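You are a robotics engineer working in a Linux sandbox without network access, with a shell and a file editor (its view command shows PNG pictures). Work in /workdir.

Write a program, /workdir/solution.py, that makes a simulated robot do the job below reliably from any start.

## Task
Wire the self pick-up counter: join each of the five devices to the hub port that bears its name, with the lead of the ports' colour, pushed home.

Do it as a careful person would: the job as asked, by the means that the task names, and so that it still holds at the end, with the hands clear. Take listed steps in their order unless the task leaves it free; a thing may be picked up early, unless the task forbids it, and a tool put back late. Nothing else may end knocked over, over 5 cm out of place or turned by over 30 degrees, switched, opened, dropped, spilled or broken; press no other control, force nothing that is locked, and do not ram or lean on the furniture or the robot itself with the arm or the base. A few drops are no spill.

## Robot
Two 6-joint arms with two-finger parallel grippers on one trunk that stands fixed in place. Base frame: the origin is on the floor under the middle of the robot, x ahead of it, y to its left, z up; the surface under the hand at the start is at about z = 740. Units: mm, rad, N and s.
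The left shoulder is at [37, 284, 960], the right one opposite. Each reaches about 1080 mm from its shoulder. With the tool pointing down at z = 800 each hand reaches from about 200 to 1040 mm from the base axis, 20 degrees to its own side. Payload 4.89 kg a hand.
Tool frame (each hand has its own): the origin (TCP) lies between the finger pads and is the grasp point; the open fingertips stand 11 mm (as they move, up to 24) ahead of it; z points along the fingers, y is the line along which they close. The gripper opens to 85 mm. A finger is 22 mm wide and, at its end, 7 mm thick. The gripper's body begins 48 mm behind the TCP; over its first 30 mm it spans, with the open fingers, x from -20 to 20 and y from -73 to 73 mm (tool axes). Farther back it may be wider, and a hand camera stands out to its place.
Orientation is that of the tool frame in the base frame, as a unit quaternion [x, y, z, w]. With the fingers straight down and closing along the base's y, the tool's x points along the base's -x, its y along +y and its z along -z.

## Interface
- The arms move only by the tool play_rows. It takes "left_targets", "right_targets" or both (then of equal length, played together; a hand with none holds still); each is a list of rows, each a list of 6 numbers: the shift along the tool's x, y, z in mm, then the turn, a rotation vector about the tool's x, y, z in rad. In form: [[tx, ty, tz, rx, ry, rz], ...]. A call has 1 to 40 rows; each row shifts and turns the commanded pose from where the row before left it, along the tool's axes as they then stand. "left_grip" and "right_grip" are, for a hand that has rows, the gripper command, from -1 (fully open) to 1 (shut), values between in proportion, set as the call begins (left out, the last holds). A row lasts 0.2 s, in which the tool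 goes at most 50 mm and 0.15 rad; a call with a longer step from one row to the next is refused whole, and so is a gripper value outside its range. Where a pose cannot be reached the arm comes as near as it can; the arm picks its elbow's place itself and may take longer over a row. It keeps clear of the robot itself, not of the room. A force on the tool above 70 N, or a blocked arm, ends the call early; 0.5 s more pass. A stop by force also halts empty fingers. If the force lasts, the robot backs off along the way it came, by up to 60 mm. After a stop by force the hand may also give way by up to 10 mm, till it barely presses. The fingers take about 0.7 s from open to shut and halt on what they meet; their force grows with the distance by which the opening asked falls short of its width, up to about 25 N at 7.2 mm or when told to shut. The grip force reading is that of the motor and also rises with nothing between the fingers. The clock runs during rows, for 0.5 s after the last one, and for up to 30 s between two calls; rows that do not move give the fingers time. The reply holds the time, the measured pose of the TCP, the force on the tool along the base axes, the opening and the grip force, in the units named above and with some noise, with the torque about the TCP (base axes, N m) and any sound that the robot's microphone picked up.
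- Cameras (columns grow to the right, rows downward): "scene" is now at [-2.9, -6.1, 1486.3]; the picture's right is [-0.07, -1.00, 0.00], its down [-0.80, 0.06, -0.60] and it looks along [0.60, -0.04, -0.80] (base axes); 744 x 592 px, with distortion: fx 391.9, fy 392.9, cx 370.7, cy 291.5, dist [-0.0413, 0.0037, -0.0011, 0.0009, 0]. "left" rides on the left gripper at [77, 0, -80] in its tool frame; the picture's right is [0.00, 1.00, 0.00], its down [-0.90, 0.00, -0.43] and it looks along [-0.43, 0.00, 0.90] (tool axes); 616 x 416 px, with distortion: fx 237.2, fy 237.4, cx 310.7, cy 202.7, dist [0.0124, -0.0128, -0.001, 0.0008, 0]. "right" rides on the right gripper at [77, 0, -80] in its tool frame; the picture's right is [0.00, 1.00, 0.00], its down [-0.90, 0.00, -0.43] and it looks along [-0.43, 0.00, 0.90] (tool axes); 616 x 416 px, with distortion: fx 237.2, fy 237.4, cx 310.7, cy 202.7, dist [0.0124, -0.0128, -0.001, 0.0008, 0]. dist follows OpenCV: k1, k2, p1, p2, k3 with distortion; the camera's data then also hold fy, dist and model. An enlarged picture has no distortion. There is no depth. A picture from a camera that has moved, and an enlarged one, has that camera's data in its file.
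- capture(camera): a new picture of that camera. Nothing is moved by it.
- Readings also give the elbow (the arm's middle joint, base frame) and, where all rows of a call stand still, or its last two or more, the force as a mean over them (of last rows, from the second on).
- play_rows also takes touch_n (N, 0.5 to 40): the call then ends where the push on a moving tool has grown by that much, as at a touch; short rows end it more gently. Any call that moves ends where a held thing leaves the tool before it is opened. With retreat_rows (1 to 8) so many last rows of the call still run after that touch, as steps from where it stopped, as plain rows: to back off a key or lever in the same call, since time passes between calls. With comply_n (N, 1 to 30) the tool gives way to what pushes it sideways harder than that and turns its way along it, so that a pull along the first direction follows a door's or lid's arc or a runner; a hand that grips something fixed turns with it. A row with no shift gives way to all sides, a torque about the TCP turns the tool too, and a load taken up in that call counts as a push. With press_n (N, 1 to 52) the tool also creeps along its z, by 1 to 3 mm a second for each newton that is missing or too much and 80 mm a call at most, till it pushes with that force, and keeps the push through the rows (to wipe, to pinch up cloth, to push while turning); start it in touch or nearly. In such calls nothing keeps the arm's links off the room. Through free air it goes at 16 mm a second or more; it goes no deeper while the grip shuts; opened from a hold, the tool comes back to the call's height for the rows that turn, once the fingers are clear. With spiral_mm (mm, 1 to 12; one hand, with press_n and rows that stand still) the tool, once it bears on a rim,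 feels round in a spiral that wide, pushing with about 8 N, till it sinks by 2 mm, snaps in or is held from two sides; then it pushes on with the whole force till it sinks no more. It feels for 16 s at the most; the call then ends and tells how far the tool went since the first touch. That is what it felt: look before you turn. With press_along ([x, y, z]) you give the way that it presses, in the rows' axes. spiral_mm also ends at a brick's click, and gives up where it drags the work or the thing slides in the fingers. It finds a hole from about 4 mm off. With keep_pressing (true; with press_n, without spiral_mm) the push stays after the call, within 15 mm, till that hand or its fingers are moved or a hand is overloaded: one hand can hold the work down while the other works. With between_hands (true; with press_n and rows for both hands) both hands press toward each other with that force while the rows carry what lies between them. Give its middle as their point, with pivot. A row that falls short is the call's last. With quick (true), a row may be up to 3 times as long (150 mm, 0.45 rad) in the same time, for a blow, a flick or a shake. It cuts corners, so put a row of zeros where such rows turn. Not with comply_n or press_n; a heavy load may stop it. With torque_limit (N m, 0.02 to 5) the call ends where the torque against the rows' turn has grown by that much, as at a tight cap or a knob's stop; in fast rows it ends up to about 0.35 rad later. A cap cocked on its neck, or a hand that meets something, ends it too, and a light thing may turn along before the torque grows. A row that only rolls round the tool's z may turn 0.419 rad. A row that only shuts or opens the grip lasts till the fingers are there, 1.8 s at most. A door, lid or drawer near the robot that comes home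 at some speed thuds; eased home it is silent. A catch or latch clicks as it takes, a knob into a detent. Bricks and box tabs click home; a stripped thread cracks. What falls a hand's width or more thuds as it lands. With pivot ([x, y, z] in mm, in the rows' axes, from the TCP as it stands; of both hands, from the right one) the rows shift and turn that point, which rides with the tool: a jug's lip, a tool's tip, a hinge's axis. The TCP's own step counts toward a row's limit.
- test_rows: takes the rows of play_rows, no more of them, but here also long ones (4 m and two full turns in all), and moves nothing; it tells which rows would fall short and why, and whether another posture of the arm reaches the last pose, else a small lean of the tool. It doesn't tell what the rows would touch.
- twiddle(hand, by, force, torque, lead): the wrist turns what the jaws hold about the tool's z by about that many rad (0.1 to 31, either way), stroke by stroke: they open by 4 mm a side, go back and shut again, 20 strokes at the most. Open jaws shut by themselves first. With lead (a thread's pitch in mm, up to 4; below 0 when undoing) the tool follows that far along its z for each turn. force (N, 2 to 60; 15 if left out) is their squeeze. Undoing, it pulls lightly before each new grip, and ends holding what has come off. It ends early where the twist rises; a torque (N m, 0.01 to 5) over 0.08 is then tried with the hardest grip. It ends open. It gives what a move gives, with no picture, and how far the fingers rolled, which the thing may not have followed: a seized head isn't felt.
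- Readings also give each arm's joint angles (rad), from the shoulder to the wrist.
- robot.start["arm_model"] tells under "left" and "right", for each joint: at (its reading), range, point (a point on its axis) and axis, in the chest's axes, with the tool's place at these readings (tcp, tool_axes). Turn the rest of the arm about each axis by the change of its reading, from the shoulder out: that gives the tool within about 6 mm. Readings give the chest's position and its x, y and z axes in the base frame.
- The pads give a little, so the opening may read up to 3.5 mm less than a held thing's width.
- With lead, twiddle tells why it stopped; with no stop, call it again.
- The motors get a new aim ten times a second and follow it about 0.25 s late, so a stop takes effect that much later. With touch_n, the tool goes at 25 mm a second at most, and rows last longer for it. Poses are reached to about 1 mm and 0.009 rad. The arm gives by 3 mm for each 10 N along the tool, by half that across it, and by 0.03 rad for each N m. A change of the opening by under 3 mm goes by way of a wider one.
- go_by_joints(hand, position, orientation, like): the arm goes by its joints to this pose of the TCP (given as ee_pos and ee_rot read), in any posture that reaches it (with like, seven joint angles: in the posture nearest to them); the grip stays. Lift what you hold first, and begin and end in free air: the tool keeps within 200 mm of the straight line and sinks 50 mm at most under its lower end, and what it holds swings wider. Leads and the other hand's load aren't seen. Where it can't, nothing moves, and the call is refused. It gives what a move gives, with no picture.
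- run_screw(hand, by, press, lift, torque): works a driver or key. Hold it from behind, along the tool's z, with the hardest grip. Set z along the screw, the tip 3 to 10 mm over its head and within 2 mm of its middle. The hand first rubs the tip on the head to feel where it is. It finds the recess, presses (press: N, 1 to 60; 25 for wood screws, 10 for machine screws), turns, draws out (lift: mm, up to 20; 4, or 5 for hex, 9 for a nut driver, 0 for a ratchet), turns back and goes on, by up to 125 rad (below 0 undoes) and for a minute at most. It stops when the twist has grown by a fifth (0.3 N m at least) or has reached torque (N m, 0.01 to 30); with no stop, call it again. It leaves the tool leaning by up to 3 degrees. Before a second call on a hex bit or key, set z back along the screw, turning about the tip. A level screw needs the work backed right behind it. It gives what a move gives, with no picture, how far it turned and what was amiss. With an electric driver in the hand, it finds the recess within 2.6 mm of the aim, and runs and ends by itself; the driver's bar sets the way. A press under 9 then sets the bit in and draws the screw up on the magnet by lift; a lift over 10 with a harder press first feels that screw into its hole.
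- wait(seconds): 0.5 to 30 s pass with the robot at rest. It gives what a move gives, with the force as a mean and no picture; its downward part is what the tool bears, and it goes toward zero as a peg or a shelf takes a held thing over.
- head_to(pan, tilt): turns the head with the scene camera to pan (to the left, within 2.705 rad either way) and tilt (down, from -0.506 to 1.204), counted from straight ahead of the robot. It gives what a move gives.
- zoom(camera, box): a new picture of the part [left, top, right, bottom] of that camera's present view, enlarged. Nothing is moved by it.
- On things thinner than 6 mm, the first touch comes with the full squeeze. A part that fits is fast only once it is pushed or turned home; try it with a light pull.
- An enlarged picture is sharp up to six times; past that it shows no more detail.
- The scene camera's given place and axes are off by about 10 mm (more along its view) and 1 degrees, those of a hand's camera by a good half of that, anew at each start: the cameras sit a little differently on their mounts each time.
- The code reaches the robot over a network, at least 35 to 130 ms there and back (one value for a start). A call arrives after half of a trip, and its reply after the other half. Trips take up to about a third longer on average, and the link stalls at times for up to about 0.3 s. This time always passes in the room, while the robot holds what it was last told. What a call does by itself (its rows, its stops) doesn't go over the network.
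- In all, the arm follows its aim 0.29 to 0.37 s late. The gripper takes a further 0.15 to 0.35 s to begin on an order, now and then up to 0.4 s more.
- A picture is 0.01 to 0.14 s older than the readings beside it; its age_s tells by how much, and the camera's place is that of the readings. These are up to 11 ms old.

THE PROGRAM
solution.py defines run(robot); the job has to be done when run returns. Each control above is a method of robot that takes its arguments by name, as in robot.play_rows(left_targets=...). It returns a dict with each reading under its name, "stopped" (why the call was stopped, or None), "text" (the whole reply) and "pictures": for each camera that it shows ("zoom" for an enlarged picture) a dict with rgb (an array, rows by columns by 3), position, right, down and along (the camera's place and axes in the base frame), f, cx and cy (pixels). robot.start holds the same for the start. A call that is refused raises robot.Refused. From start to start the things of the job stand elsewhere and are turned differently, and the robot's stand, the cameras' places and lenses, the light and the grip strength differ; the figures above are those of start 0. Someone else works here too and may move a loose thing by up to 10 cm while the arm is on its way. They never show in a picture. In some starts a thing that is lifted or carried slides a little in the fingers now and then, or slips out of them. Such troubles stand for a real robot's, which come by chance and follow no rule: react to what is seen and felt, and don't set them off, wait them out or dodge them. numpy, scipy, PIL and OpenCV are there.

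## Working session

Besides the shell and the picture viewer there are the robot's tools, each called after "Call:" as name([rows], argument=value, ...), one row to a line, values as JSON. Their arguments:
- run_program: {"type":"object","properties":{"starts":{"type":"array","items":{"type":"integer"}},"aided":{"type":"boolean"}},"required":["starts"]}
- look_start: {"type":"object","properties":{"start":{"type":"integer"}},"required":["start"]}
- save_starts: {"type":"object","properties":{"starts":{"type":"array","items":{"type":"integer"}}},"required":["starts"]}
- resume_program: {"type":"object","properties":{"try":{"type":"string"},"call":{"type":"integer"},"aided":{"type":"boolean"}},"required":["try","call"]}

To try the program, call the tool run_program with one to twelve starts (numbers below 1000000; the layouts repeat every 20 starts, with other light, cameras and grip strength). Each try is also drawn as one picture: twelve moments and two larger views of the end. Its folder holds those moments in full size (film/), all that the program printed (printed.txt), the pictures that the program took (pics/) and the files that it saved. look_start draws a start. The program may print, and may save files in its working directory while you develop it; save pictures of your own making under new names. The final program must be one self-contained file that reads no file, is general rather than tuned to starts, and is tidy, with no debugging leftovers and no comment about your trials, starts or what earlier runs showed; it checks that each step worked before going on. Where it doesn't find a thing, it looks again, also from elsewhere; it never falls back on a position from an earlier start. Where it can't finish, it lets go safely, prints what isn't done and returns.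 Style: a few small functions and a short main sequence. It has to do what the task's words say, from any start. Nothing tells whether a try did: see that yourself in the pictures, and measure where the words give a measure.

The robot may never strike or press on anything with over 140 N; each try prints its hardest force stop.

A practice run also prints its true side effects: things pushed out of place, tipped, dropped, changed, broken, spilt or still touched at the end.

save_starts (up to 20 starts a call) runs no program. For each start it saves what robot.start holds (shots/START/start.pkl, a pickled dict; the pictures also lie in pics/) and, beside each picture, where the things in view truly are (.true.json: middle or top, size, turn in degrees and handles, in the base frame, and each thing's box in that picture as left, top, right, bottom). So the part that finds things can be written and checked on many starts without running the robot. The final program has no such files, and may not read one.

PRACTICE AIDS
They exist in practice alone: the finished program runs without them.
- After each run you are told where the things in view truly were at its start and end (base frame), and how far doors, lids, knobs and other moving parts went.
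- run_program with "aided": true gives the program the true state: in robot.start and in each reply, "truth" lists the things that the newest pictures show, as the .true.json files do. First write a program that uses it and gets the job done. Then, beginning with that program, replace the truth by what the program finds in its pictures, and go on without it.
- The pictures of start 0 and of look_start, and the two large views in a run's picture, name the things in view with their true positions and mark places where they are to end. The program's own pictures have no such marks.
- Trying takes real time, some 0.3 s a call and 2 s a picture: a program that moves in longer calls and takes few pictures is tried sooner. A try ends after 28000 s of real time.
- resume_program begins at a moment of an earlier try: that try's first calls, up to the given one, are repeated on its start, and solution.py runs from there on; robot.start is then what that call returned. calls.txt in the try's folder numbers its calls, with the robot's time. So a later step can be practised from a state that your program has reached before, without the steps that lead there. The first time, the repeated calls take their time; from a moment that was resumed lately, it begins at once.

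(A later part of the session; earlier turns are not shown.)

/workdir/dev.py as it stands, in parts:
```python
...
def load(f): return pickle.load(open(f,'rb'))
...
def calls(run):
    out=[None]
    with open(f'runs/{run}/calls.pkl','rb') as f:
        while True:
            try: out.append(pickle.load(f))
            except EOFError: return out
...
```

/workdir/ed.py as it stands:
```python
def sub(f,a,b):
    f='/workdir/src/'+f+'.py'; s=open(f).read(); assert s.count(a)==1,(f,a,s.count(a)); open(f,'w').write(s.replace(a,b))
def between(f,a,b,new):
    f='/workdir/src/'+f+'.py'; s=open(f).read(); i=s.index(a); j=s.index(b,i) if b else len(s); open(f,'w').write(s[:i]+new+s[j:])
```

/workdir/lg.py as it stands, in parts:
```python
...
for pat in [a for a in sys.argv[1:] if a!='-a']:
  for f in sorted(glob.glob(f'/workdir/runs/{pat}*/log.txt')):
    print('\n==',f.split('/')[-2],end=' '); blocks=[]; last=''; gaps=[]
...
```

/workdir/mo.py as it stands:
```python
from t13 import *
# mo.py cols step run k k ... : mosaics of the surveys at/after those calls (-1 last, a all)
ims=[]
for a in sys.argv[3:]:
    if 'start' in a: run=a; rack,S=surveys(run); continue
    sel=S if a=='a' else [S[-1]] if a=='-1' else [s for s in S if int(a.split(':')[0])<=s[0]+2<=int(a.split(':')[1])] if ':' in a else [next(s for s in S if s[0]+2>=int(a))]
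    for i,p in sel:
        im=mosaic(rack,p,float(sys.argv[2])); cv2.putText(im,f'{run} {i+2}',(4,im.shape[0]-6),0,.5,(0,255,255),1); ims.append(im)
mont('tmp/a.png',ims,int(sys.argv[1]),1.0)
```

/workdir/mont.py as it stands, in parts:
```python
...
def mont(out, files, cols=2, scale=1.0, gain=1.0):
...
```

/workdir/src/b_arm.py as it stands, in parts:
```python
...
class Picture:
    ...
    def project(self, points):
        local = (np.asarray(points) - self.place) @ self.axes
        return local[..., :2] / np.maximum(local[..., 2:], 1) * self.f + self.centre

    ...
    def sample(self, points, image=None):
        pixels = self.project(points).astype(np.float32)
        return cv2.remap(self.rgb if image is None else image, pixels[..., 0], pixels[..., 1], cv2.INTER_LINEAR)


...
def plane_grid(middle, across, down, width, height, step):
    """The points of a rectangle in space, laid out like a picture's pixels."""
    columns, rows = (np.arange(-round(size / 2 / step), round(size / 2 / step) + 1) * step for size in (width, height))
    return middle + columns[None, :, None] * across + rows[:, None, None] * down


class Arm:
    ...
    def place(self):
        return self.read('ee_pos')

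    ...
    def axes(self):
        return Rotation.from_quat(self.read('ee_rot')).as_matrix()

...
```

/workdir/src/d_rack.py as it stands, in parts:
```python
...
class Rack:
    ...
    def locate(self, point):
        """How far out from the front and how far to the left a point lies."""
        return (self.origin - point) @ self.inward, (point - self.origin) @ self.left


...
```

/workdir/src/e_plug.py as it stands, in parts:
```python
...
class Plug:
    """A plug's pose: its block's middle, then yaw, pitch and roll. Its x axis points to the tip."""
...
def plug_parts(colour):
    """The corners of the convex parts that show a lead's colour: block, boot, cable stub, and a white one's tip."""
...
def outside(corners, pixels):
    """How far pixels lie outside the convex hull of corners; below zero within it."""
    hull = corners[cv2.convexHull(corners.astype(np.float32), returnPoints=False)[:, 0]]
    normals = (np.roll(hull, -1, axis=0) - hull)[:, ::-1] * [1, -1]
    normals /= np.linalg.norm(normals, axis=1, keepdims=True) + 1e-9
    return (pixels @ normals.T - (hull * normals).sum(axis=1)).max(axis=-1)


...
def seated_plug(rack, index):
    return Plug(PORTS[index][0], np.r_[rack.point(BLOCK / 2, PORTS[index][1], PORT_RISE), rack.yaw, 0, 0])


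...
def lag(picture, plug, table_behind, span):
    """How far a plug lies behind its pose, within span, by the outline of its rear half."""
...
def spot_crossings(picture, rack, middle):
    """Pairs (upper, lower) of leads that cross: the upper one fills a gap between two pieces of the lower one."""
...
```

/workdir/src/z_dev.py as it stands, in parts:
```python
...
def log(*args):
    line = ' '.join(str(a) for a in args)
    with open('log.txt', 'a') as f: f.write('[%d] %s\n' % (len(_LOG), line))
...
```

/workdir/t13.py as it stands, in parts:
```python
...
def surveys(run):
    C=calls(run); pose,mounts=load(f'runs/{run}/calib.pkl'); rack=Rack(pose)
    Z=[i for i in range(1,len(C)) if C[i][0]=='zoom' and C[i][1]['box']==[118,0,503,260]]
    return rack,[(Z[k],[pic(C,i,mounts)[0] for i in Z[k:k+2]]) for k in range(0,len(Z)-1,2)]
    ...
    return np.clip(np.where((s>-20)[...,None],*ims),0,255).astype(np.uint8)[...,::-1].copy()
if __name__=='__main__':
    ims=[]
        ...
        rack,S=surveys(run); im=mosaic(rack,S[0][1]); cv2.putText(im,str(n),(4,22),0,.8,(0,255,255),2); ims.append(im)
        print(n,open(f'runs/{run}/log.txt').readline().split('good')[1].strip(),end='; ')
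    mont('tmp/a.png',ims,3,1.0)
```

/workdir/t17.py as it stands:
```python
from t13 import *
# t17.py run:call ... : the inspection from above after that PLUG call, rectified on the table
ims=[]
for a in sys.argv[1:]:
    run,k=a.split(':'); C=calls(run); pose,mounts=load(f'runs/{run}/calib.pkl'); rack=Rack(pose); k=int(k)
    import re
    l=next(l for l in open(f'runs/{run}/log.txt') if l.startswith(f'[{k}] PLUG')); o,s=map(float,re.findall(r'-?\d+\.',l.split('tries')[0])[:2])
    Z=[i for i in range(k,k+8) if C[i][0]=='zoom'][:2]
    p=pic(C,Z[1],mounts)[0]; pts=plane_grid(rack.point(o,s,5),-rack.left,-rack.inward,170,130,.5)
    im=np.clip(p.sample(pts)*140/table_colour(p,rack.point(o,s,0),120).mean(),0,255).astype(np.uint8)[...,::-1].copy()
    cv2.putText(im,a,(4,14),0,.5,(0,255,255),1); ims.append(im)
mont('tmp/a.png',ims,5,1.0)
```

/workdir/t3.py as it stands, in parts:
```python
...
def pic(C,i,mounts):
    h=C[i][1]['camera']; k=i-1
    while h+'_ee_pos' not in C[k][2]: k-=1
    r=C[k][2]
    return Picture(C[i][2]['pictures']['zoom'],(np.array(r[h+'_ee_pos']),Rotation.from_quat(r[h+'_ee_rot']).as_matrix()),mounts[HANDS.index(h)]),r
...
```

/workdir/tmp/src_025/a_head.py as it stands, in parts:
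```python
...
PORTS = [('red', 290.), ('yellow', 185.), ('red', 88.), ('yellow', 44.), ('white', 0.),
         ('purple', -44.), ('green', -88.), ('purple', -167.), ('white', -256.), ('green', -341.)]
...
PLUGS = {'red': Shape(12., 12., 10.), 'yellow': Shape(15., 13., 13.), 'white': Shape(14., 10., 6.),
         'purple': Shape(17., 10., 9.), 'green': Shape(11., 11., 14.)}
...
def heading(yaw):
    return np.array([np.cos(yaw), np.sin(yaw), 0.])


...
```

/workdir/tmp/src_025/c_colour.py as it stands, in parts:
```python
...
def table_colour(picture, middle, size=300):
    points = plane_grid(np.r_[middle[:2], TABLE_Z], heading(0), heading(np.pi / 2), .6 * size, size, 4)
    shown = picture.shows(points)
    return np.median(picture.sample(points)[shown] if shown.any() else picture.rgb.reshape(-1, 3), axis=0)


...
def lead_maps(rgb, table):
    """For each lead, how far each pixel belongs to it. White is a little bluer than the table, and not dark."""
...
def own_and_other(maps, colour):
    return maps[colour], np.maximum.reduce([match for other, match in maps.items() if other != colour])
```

```bash
cd /workdir; python lg.py 026 | sed 's/ | err [^|]*//; s/ | fit [^|]*//; s/ | ploughed [^|]*/ P/; s/\(down [-0-9]* [0-9.]* \(W[0-9]* \)\?\)\[[^|]*/\1/' | cut -c1-200 | grep -v '^$' | head -90
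```

```text
== 026_start18 good 18 38 [0.16 0.28 0.58] [31]y [55]yP [79]r 
[103] red [118. 105.] t0 ('left', 0.0, 2, '')| down -44 2.6 W48 | play_rows ['heard: thud, thud'] | grip 12.1 12.1 | slid -0.4 true [-0.2 0.1 1.1] | push [0.2 -0.2 0.5] SNAP
[127]p [151]pP [175]g 
[198] green [163. 2.] t0 ('left', 0.0, 6, '')| down -28 2.6 W48 | grip 2.1 2.0
[218]g 
SURVEY [0, 1, 2, 3, 5, 6, 7, 9] under: GAPS [-0.4 0. -0.4 0. -4. 0. -0.4 -0.4 -4. -1.2]
 GAPS [-0.4 0. -0.4 0. -4. 0. -0.4 -0.4 -4. -1.2]
== 026_start23 good 16 35 [0.22 0.58 0.98] [31]y 
[55] yellow [93. 132.] t0 ('left', 0.0, 3, '')| down -44 2.5 W48 
[71] yellow [93. 132.] t1 ('left', 0.0, 3, '')| down -44 1.2 W48 | grip 0.0 0.0
[91] yellow [136. 149.] t2 ('left', 0.0, 3, '')| down -44 1.6 W48 | grip 2.7 2.7
[111] hang 1 left | took 15.3 | play_rows ['heard: pop'] | push [0.3 -0.3 -0.2] SNAP
[131] yellow [175. 176.] t0 ('left', 0.0, 3, '')| down -32 0.2 W20 | grip 15.1 15.1 | slid -10.4 true [-12.5 0.5 2.3]
[152]yP [174]rR [187]rR [202]rP [228]r [251]p [275]p [298]g [321]gP [345]w [369]w 
[396] press 1 left | took 15.0 | pressed [3.4 -0. 0.3] [-20.2 2. 4.6] []
 GAPS [0.4 4. 0.8 1.2 1.2 -0.4 -0.8 -0.4 -0.8 -1.2] GAPS [0.4 0.8 0.4 0.8 0.4 -0.8 -1.2 -0.8 -1.2 -1.2]
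== 026_start27 good 17 35 [0.16 0.25 0.33] 
[31] yellow [134. 279.] t0 ('left', 0.0, 1, '') | SHORT n: row 12 (row 12: the arm would meet the robot's body; short by 18.0 mm and 0.105 rad)| down 0 0 | grip 14.8 14.8 | slid -0.8 true [0.7 -0.3 -0
[56]y [79]r [103]rP 
[127] green [145. -421.] t0 ('right', 0.0, 9, '') | SHORT n: row 13 (row 13: the arm would meet the robot's body; short by 23.0 mm and 0.105 rad)| down 0 0 | grip 10.9 10.9 | slid -1.2 true [-0.2 -0.4
[150]gP [174]w [197]w [220]p [243]p 
 GAPS [-1.2 -1.2 -1.6 -1.2 -2. 1.2 0.8 0.8 0.8 0.4]
== 026_start32 good 16 34 [0.24 0.59 0.91] [31]y [55]y [78]r [102]rP [126]p [150]p 
[173] white [219. -224.] t0 ('right', 0.0, 8, '')| down -14 1.9 | grip 15.0 14.8 | slid -0.4 true [-0.5 0.3 -1.6] | push [-2.1 -0.4 -2.4] | spiral [2.5 -0. -0.9] SNAP
[199] white [197. 5.] t0 ('left', 0.0, 4, '')| down 24 2.3 | grip 13.8 13.8 | slid -18.0 true [-10.8 0.5 1.2]
[220]w [243]g 
[266] green [79. -4.] t0 ('left', 0.0, 6, '')| down 0 0 | grip 11.4 11.4 | slid -0.8 true [-5.4 0.2 2.2] | push [-1. 0.3 1.3] SNAP | play_rows ['heard: pop'] | seated 4 0.0 | seated 4 0.0
[287]wR [300]wR [313]wR 
[328] hang 8 right | took 14.6 | play_rows ['heard: pop'] | push [0.5 0.2 -0.4] SNAP
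[348] white [112. -61.] t0 ('left', 0.0, 4, '')| down -44 0 W48 | grip 0.1 0.1
[368] white [90. -57.] t1 ('left', 0.0, 4, '')| down -10 0 | grip 9.9 9.9 | slid 8.4 true [-0.2 2.6 -2.3] | play_rows ['heard: pop'] | play_rows ['heard: thud'] | seated 5 0.0 | seated 5 0.0
[389]pP 
[413] white [175. -36.] t0 ('left', 0.0, 4, '')| down -44 0 W48 | grip 0.0 0.0
[433] white [171. -36.] t1 ('left', 0.0, 4, '')| down -42 0 W48 | grip 0.6 0.6
[453] white [171. -47.] t2 ('left', 0.0, 4, '')| down -44 0.1 W48 | grip 1.1 1.1
[473] hang 8 right | took 13.8 | play_rows ['heard: pop'] | push [0.4 -0.1 0.1] SNAP
[493] white [176. -100.] t0 ('left', 0.0, 4, '')| down -40 2.8 W48 | grip 3.2 3.1
[513] white [190. -90.] t1 ('left', 0.0, 4, '') | fit: nothing seen
[523] white [193. -88.] t2 ('left', 0.0, 4, '') | fit: nothing seen
[533] hang 8 right | took 14.0 | play_rows ['heard: pop'] | push [0.1 -0.3 0.] SNAP
[553] white [181. -102.] t0 ('left', 0.0, 4, '')| down -12 0 | grip 13.9 13.9 | slid -2.0 true [-0.9 -0.2 3.2] | push [-1. -0.1 1.] SNAP | seated 5 0.64 | seated 6 0.57
[581] press 1 left | took 14.6 | pressed [3.3 0.1 0.2] [-20.1 -3.2 4.3] []
[591] press 4 left | took 14.0 | pressed [3.9 -0.3 0.6] [-19.8 1.6 3.8] [] | seated 5 0.6 | seated 6 0.65
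 GAPS [0.4 3.2 0.4 1.2 2.4 -0.8 0. -4. -0.4 -0.4] GAPS [0. 0.8 0.4 1.6 0.4 -1.2 -0.4 -4. -0.8 -0.4]
== 026_start38 good 16 35 [0.27 0.54 0.99] [31]y 
[55] yellow [160. 122.] t0 ('left', 0.0, 3, '')| down -30 3.4 W20 | STOP stopped in row 4 (left hand): the held thing left the tool | grip 0.0 0.0
[75]yP [99]r 
[123] red [124. 104.] t0 ('left', 0.0, 2, '')| down -44 3.0 W48 | grip 12.0 12.0 | slid -15.2 true [-0.1 -0.4 -0.4]
[144]rP [168]g [191]gP 
[215] white [242. -257.] t0 ('right', 0.0, 8, '')| down 0 0 | grip 14.2 14.2 | slid -18.8 true [-0.2 0.3 -0.7]
[235] white [242. -257.] t1 ('right', 0.0, 8, '')| down 16 2.6 | grip 13.8 13.8 | slid -19.2 true [0.1 -0.2 0.5]
[256]p [280]p 
[303] white [242. -257.] t0 ('right', 0.0, 8, '')| down 0 0 | grip 14.1 14.1 | slid -17.6 true [-0.5 -0.4 -0.2]
[323] white [241. -257.] t1 ('right', 0.0, 8, '')| down 16 3.4 | grip 14.0 14.0 | slid -19.2 true [0. -0.2 -1.2]
[344] white [241. -258.] t2 ('right', 0.0, 8, '')| down 2 3.4 | grip 14.1 14.1 | slid -18.4 true [0.5 0.2 -0.7]
[365] white [291. 261.] t0 ('right', 0.0, 8, 'D') | SHORT n: row 16 (row 16: joint 3 at its end (1 is at the shoulder); short by 40.0 mm and 0.122 rad)
[375] white [242. -257.] t3 ('right', 0.0, 8, '')| down -10 3.3 | grip 13.9 13.9 | slid -19.6 true [-0.2 0.1 -0.8]
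[396] white [292. 263.] t1 ('right', 0.0, 8, 'D') | SHORT n: row 16 (row 16: joint 3 at its end (1 is at the shoulder); short by 7.0 mm and 0.017 rad)
[406] white [242. -257.] t4 ('right', 0.0, 8, '')| down 26 2.7 | grip 14.0 14.0 | slid -17.2 true [0.1 -0.6 0.3]
[427] white [291. 261.] t2 ('right', 0.0, 8, 'D') | SHORT n: row 15 (row 15: joint 3 at its end (1 is at the shoulder); short by 10.0 mm and 0.035 rad) | fit: nothing seen
[437] white [243. -258.] t5 ('right', 0.0, 8, '')| down 8 3.4 | grip 14.1 14.1 | slid -18.0 true [-0.6 -0. -0.8]
[458] white [291. 261.] t3 ('right', 0.0, 8, 'D') | SHORT n: row 15 (row 15: joint 3 at its end (1 is at the shoulder); short by 34.0 mm and 0.087 rad)
[468] white [291. 261.] t4 ('right', 0.0, 8, 'D') | SHORT n: row 15 (row 15: joint 3 at its end (1 is at the shoulder); short by 36.0 mm and 0.105 rad)
[478] white [291. 261.] t5 ('right', 0.0, 8, 'D') | SHORT n: row 17 (row 17: joint 3 at its end (1 is at the shoulder); short by 38.0 mm and 0.105 rad)| down 8 3.3 | grip 13.9 13.9 | slid 0.8 true [-0
[505]wP 
 GAPS [0. 0. -0.4 -0.4 0. -0.4 -0.4 -0.4 -0.8 -1.2]
== 026_start58 good 19 39 [0.25 0.62 0.88] [31]y 
[55] yellow [157. 116.] t0 ('left', 0.0, 3, '')| down -44 3.5 W20 | grip 15.8 15.8 | slid -19.2 true [-18.6 -1.3 -0.3]
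[76]yP [100]r [124]rP [148]pP [173]pP [197]g [220]gP 
[244] white [243. -256.] t0 ('right', 0.0, 8, '')| down 0 0 | grip 14.0 14.0 | slid -21.6 true [0. -0.2 0.4]
[264] white [243. -256.] t1 ('right', 0.0, 8, '')| down 16 3.0 | grip 13.9 13.9 | slid -22.0 true [-0.6 -0.3 0.]
[285] white [242. -256.] t2 ('right', 0.0, 8, '')| down 2 2.7 | grip 14.0 14.0 | slid -20.8 true [0. -0.3 0.5]
[306] white [257. 263.] t0 ('right', 0.0, 8, 'D') | SHORT n: row 14 (row 14: joint 3 at its end (1 is at the shoulder); short by 7.0 mm and 0.017 rad)| down 0 0 | grip 13.8 13.8 | slid -1.2 true [-1.2
[338]wPD 
[365] white [197. -129.] t0 ('left', 0.0, 4, '')| down -26 1.2 | grip 9.9 9.9 | slid 1.6 true [2.7 1.7 -1.7]
[390] white [133. -102.] t1 ('left', 0.0, 4, '')| down 18 0 | grip 10.4 10.2 | slid 6.8 true [1.8 2.4 0.5]
[415] white [123. -129.] t1 ('left', 0.0, 4, '')| down 16 0.7 | grip 10.1 10.1 | slid 4.0 true [1.8 0.3 0.1]
[440] hang 8 right | took 14.0 | play_rows ['heard: pop'] | push [0.4 0.3 -0.3] SNAP
[460] white [188. -130.] t0 ('left', 0.0, 4, '')| down -4 1.1 W8 | grip 16.7 16.7
[480] white [200. -126.] t1 ('left', 0.0, 4, '')| down 0 0 W6 | grip 10.1 10.1 | slid 5.6 true [3.5 -1. 2.9]
[504] white [126. -147.] t1 ('left', 0.0, 4, '')| down 16 0 | grip 10.2 10.2 | slid 7.2 true [1.6 -2.1 1.7]
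[529] hang 8 right | took 13.8 | play_rows ['heard: pop'] | push [-0.4 -0.4 0.7] SNAP
[549] white [143. -125.] t0 ('left', 0.0, 4, '')| down 26 0 | grip 13.9 13.9 | slid 2.0 true [1.8 0.3 -2.] | push [-3.2 -1. -0.6] | spiral [4.8 -0.4 -2.] SNAP
 GAPS [-0.4 0. -0.4 -0.4 0.4 -0.4 -0.4 0. 0.4 -0.4]
```

```bash
cd /workdir && python t17.py 026_start18:55 026_start18:103 026_start18:198 026_start23:55 026_start23:91 026_start23:131 026_start38:55 026_start38:123 026_start58:55 026_start32:199 && cp tmp/a.png tmp/b.png && python mo.py 3 1.6 026_start18 0:130 026_start38 50:150 026_start32 170:290
```

```text
(no output)
```

View /workdir/tmp/b.png

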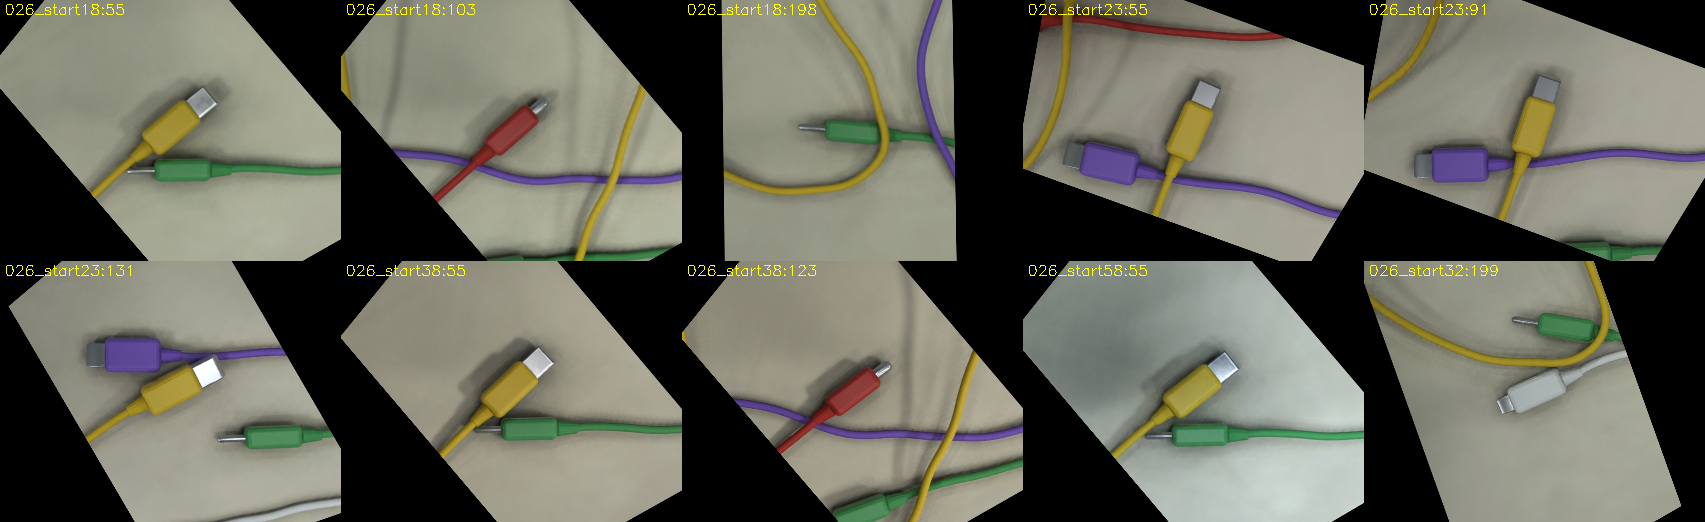

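View /workdir/tmp/a.png

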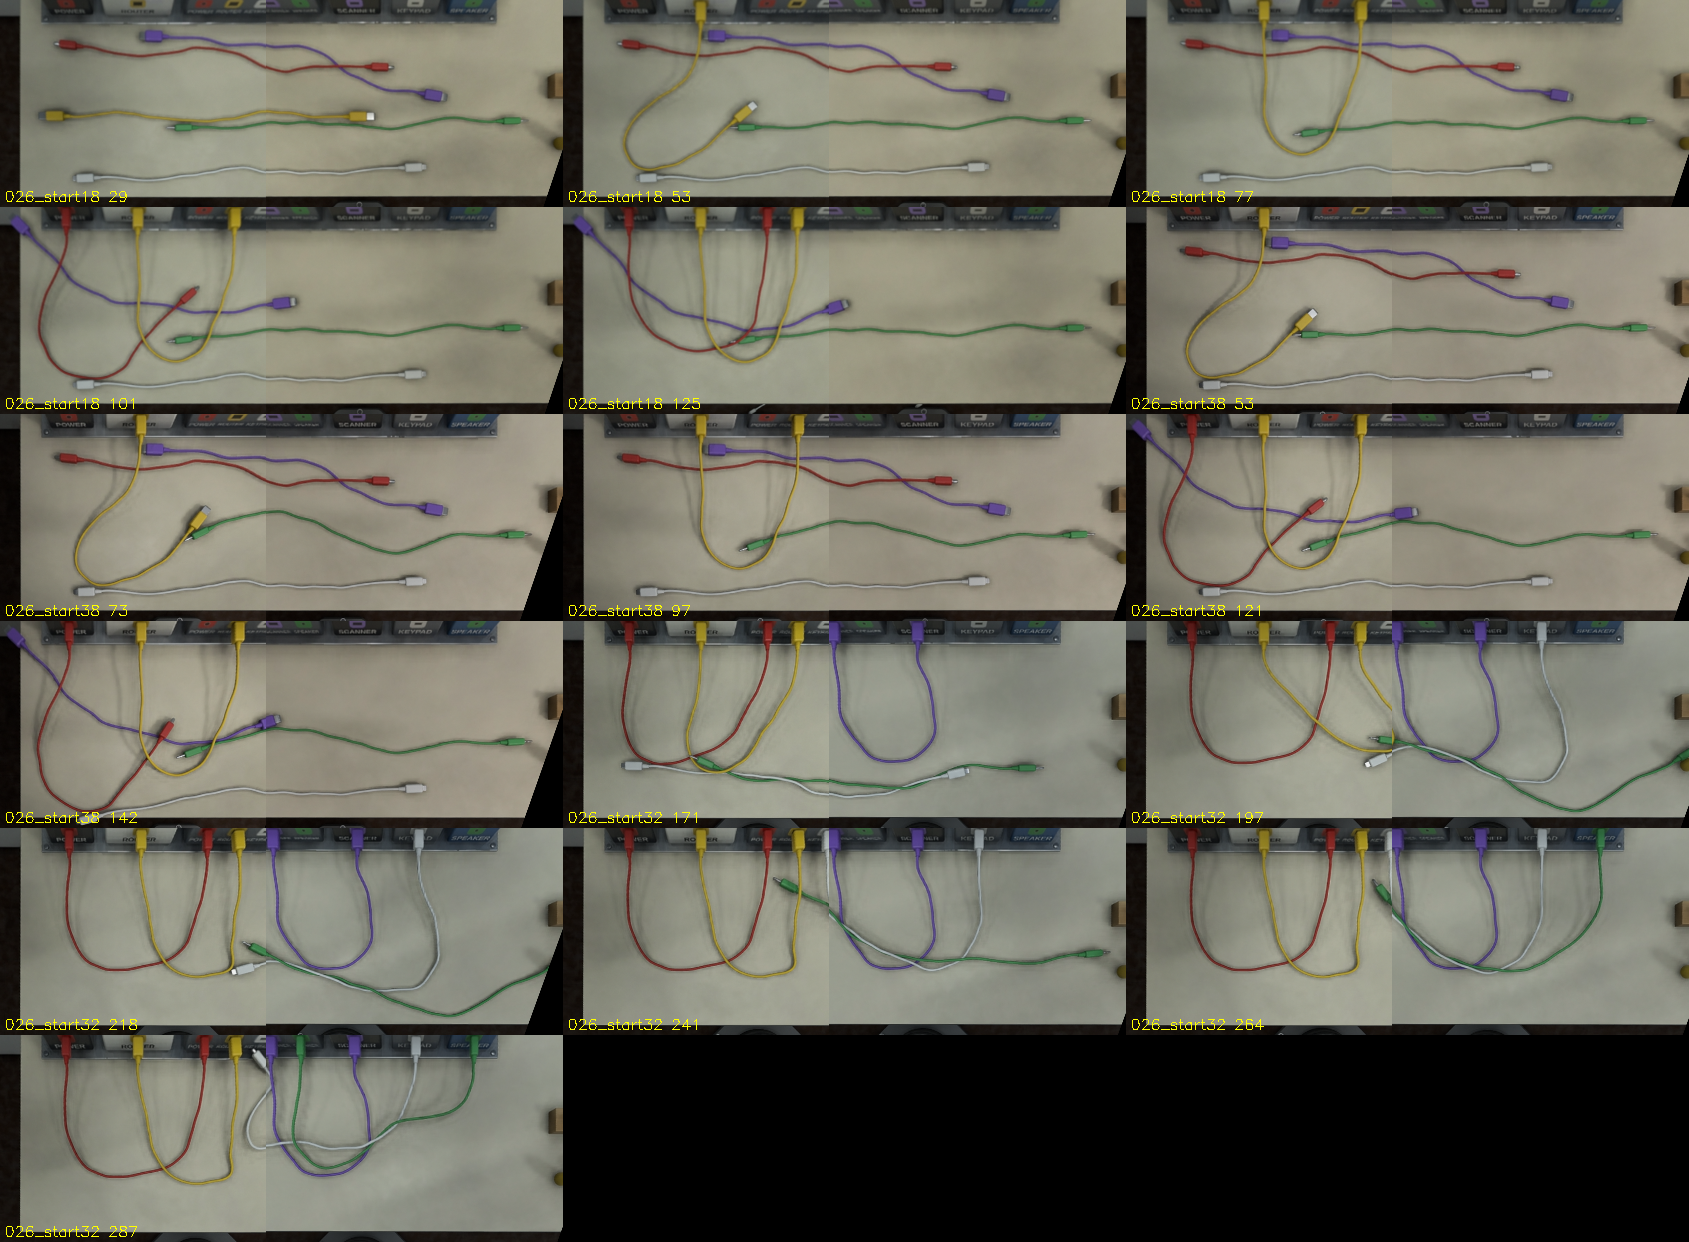

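```bash
cd /workdir && grep -h 'SURVEY\|PLUG' runs/026_start32/log.txt | cut -c1-150 | sed -n 13,16p; grep -h 'SURVEY\|PLUG' runs/022_start12/log.txt | cut -c1-110 | sed -n 9,20p; cat > t19.py <<'E'
from t13 import *
import pickle,re
def helds(pat):
    for d in sorted(glob.glob(f'runs/{pat}*')):
        run=d.split('/')[1]; C=calls(run); pose,m=load(f'{d}/calib.pkl'); f=open(d+'/held.pkl','rb')
        L={int(l[1:l.index(']')]):l for l in open(d+'/log.txt') if ' slid ' in l}
        while True:
            try: n,c,p=pickle.load(f)
            except EOFError: break
            t=re.findall(r'-?\d+\.\d*',L[n].split('slid')[1]); t=[float(v) for v in t]
            yield run,n,Plug(c,p),pic(C,n,m)[0],t
if __name__=='__main__':
    ims=[]
    for run,n,h,p,t in helds('026'):
        if len(t)>1 and (abs(t[0]-t[1])>4 or abs(t[1])>5) and sum(i[0]==run for i in ims)<4:
            a=h.axes[:,0]; pts=plane_grid(h.place-10*a,heading(h.yaw+np.pi/2),-a,44,84,.3)
            rgb=p.sample(pts); tb=table_colour(p,h.place-45*a,90); own=lead_maps(rgb,tb)[h.colour]
            im=np.hstack([np.clip(rgb*140/tb.mean(),0,255)[...,::-1],np.dstack([own*255]*3)]).astype(np.uint8).copy()
            cv2.putText(im,f'{run[9:]}:{n} {t[:2]}',(2,12),0,.45,(0,255,255),1); ims.append((run,im))
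    mont('tmp/b.png',[i[1] for i in ims],6,1.0)
E
python t19.py; python mo.py 1 .7 026_start32 171 197
```

```text
[171] SURVEY [0, 1, 2, 3, 5, 7] under:gw g(209,-336,-90 d0.01) g(201,177,70 d0.03) w(218,-223,-80 d0.04) w(206,289,90 d0.10) g(212,157,-119 d0.66 c0.3
[173] PLUG white [ 219. -224.] tries 0 ('right', 0.0, 8, '')
[197] SURVEY [0, 1, 2, 3, 5, 7, 8] under:gpw g(165,-10,80 d0.12) w(197,4,110 d0.19) g(185,-92,-100 d0.65 c0.40) g(202,-150,59 d0.69 c0.35) g(179,-70,7
[199] PLUG white [197.   5.] tries 0 ('left', 0.0, 4, '')
[116] SURVEY [0, 1, 2, 3] under:wg g(211,-335,-90 d0.00) p(116,-265,-90 d0.00) w(219,-224,-80 d0.07) w(206,290
[118] PLUG purple [ 117. -266.] tries 0 ('right', 0.0, 7, '')
[138] SURVEY [0, 1, 2, 3, 7] under:wg g(211,-334,-90 d0.00) p(136,-61,59 d0.03) w(219,-223,-80 d0.07) w(207,29
[140] PLUG purple [136. -61.] tries 0 ('left', 0.0, 5, '')
[159] SURVEY [0, 1, 2, 3, 5, 7] under:wg g(211,-335,-90 d0.01) w(219,-223,-80 d0.06) w(206,290,90 d0.12) g(202
[161] PLUG green [ 211. -336.] tries 0 ('right', 0.0, 9, '')
[180] SURVEY [0, 1, 2, 3, 5, 7, 9] under:wpg w(227,-398,-100 d0.05) w(206,120,100 d0.09) g(173,3,80 d0.17) g(1
[182] PLUG green [174.   4.] tries 0 ('left', 0.0, 6, '')
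[199] SURVEY [0, 1, 2, 3, 5, 7, 9] under:wpg g(173,-16,80 d0.05) w(221,-377,-90 d0.16) w(209,141,100 d0.27) g(
[201] PLUG green [173. -16.] tries 1 ('left', 0.0, 6, '')
[221] SURVEY [0, 1, 2, 3, 5, 6, 7, 9] under:pg w(214,-341,-100 d0.04) w(217,153,110 d0.20)
[223] PLUG white [ 214. -342.] tries 0 ('right', 0.0, 8, '')
```

View /workdir/tmp/b.png

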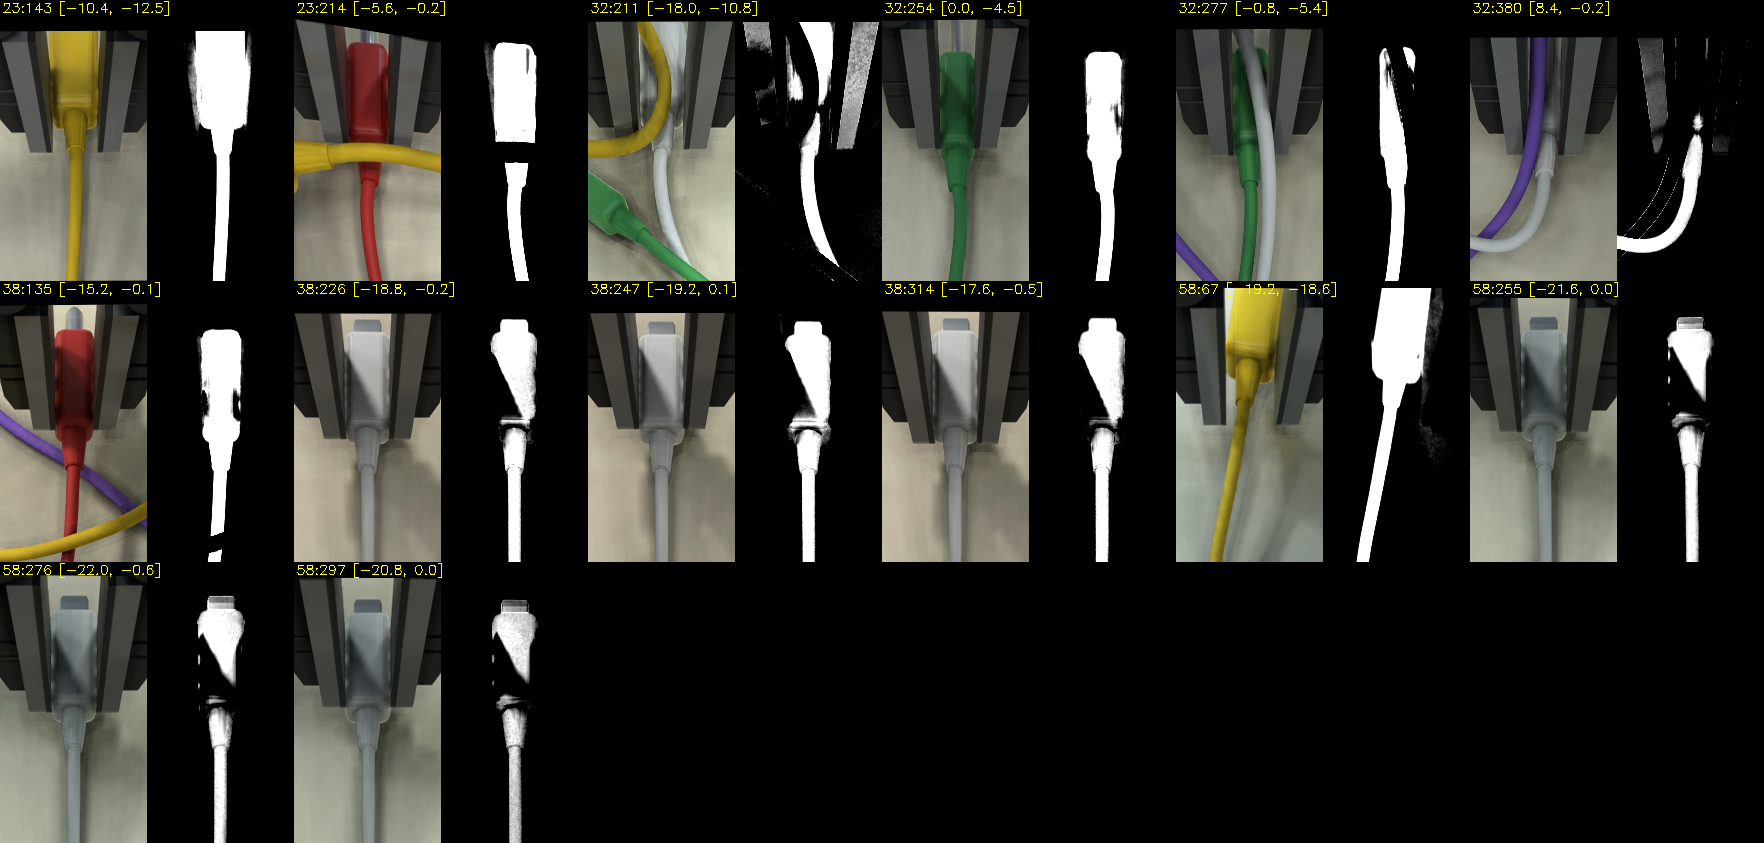

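View /workdir/tmp/a.png

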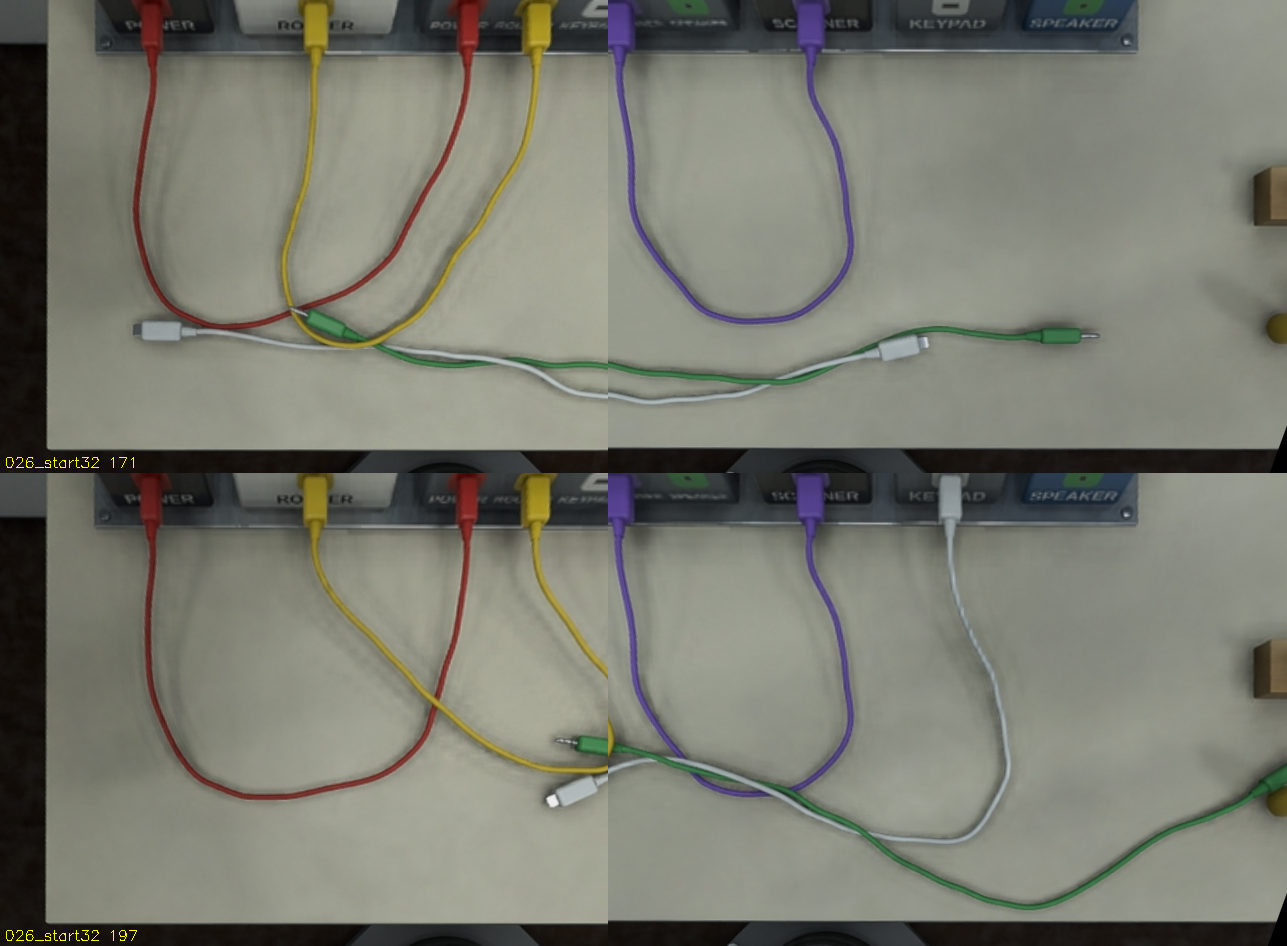

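```bash
cd /workdir && python - <<'E'
from ed import *
between('e_plug','def lag(','def spot_crossings(','''def lag(picture, plug, front, span, table_behind):
    """How far a plug lies behind its pose, within span, by its outline from its boot to front; and how much of its
    block another lead hides. Deep shadows count neither way."""
    step, ahead, side = .4, plug.axes[:, 0], heading(plug.yaw + np.pi / 2)
    middle, width, length = plug.place + (front - 28) / 2 * ahead, plug.shape.width + 2, front + 28
    pixels = picture.project(plane_grid(middle, side, -ahead, width, length, step))
    distances = [outside(picture.project(plug.place + part @ plug.axes.T), pixels) for part in plug_parts(plug.colour)]
    rgb = picture.sample(plane_grid(middle - np.mean(span) * ahead, side, -ahead, width + 8, length + np.ptp(span), step))
    table = table_colour(picture, plug.place - table_behind * ahead, 2 * table_behind)
    own, other = own_and_other(lead_maps(rgb, table), plug.colour)
    unsure = np.maximum(other, np.clip(3.5 - 5 * rgb.max(axis=-1) / table.max(), 0, 1))
    misfit = cv2.matchTemplate(np.maximum(own, unsure / 2), np.float32(np.min(distances, axis=0) < 0), cv2.TM_SQDIFF)
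    best = np.unravel_index(misfit.argmin(), misfit.shape)
    block = np.float32(distances[0] < -8)
    return span[0] + step * best[0], cv2.matchTemplate(other, block / block.sum(), cv2.TM_CCORR)[best]


''')
E
cat > t20.py <<'E'
from t19 import *
rows=[]
for run,n,h,p,t in helds(sys.argv[1]):
    s,c=lag(p,h,22,(-22,16),45); rows.append((h.colour,s-t[1] if len(t)>1 else 0,c))
    if len(t)>1 and (abs(s-t[1])>2.5 or abs(t[1])>5) or c>.06: print(run,n,h.colour,'%.1f'%s,t[1:],'cover %.2f'%c)
for c in PLUGS:
    e=np.array([r[1:] for r in rows if r[0]==c]); print(c,len(e),np.percentile(e[:,0],[10,50,90]).round(1),np.percentile(e[:,1],[50,90]).round(2))
for d in sorted(glob.glob('runs/02[456]*_start*')):
    run=d.split('/')[1]; rack,S=surveys(run)
    for i,P in S:
        if rack.locate(P[0].place)[0]>100: continue
        P=sorted(P,key=lambda p:-p.place[1]); g=np.array([lag(P[a<-20],seated_plug(rack,k),0,(-4,12),90)[0] for k,(_,a) in enumerate(PORTS)])
        print(run[:3]+run[9:],'%.1f..%.1f'%(g.min(),g.max()),end='; ')
E
python t20.py 026
```

```text
026_start23 143 yellow -9.6 [-12.5, 0.5, 2.3] cover 0.00
026_start23 214 red -0.8 [-0.2, 0.1, -0.0] cover 0.09
026_start32 211 white -10.8 [-10.8, 0.5, 1.2] cover 0.36
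026_start32 254 green 1.6 [-4.5, 0.2, 1.6] cover -0.00
026_start32 277 green 0.0 [-5.4, 0.2, 2.2] cover 0.29
026_start32 380 white 2.4 [-0.2, 2.6, -2.3] cover 0.41
026_start32 401 purple 0.8 [0.0, 0.4, 1.4] cover 0.29
026_start32 565 white -3.6 [-0.9, -0.2, 3.2] cover 0.23
026_start58 67 yellow -17.6 [-18.6, -1.3, -0.3] cover 0.00
026_start58 377 white -22.0 [2.7, 1.7, -1.7] cover 0.07
026_start58 402 white -22.0 [1.8, 2.4, 0.5] cover -0.00
026_start58 427 white 16.4 [1.8, 0.3, 0.1] cover 0.01
026_start58 491 white 0.4 [3.5, -1.0, 2.9] cover 0.00
026_start58 561 white 5.2 [1.8, 0.3, -2.0] cover -0.00
red 13 [-1.2  0.2  1.1] [0. 0.]
yellow 14 [-0.6  0.1  1.2] [0. 0.]
white 30 [-2.7  0.9  2.4] [0.   0.09]
purple 13 [-0.5  0.4  0.9] [0. 0.]
green 12 [-0.5  0.3  5. ] [0. 0.]
0241 -0.8..0.0; 02414 -0.8..1.2; 02415 -1.2..0.8; 02417 -0.8..0.4; 02418 -1.2..0.0; 02419 -0.8..1.2; 0246 -1.2..0.0; 0249 -0.8..0.0; 0251 -1.2..0.0; 02514 -1.2..0.0; 02515 -1.2..0.0; 02518 -4.0..2.4; 02518 -4.0..0.0; 0256 -0.8..1.2; 0259 -0.4..0.4; 02618 -4.0..0.0; 02623 -1.2..4.0; 02623 -1.2..0.8; 02627 -2.0..1.2; 02632 -4.0..3.2; 02632 -4.0..1.6; 02638 -0.8..0.0; 02658 -0.4..0.4; <string>:124: RuntimeWarning: invalid value encountered in divide
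```

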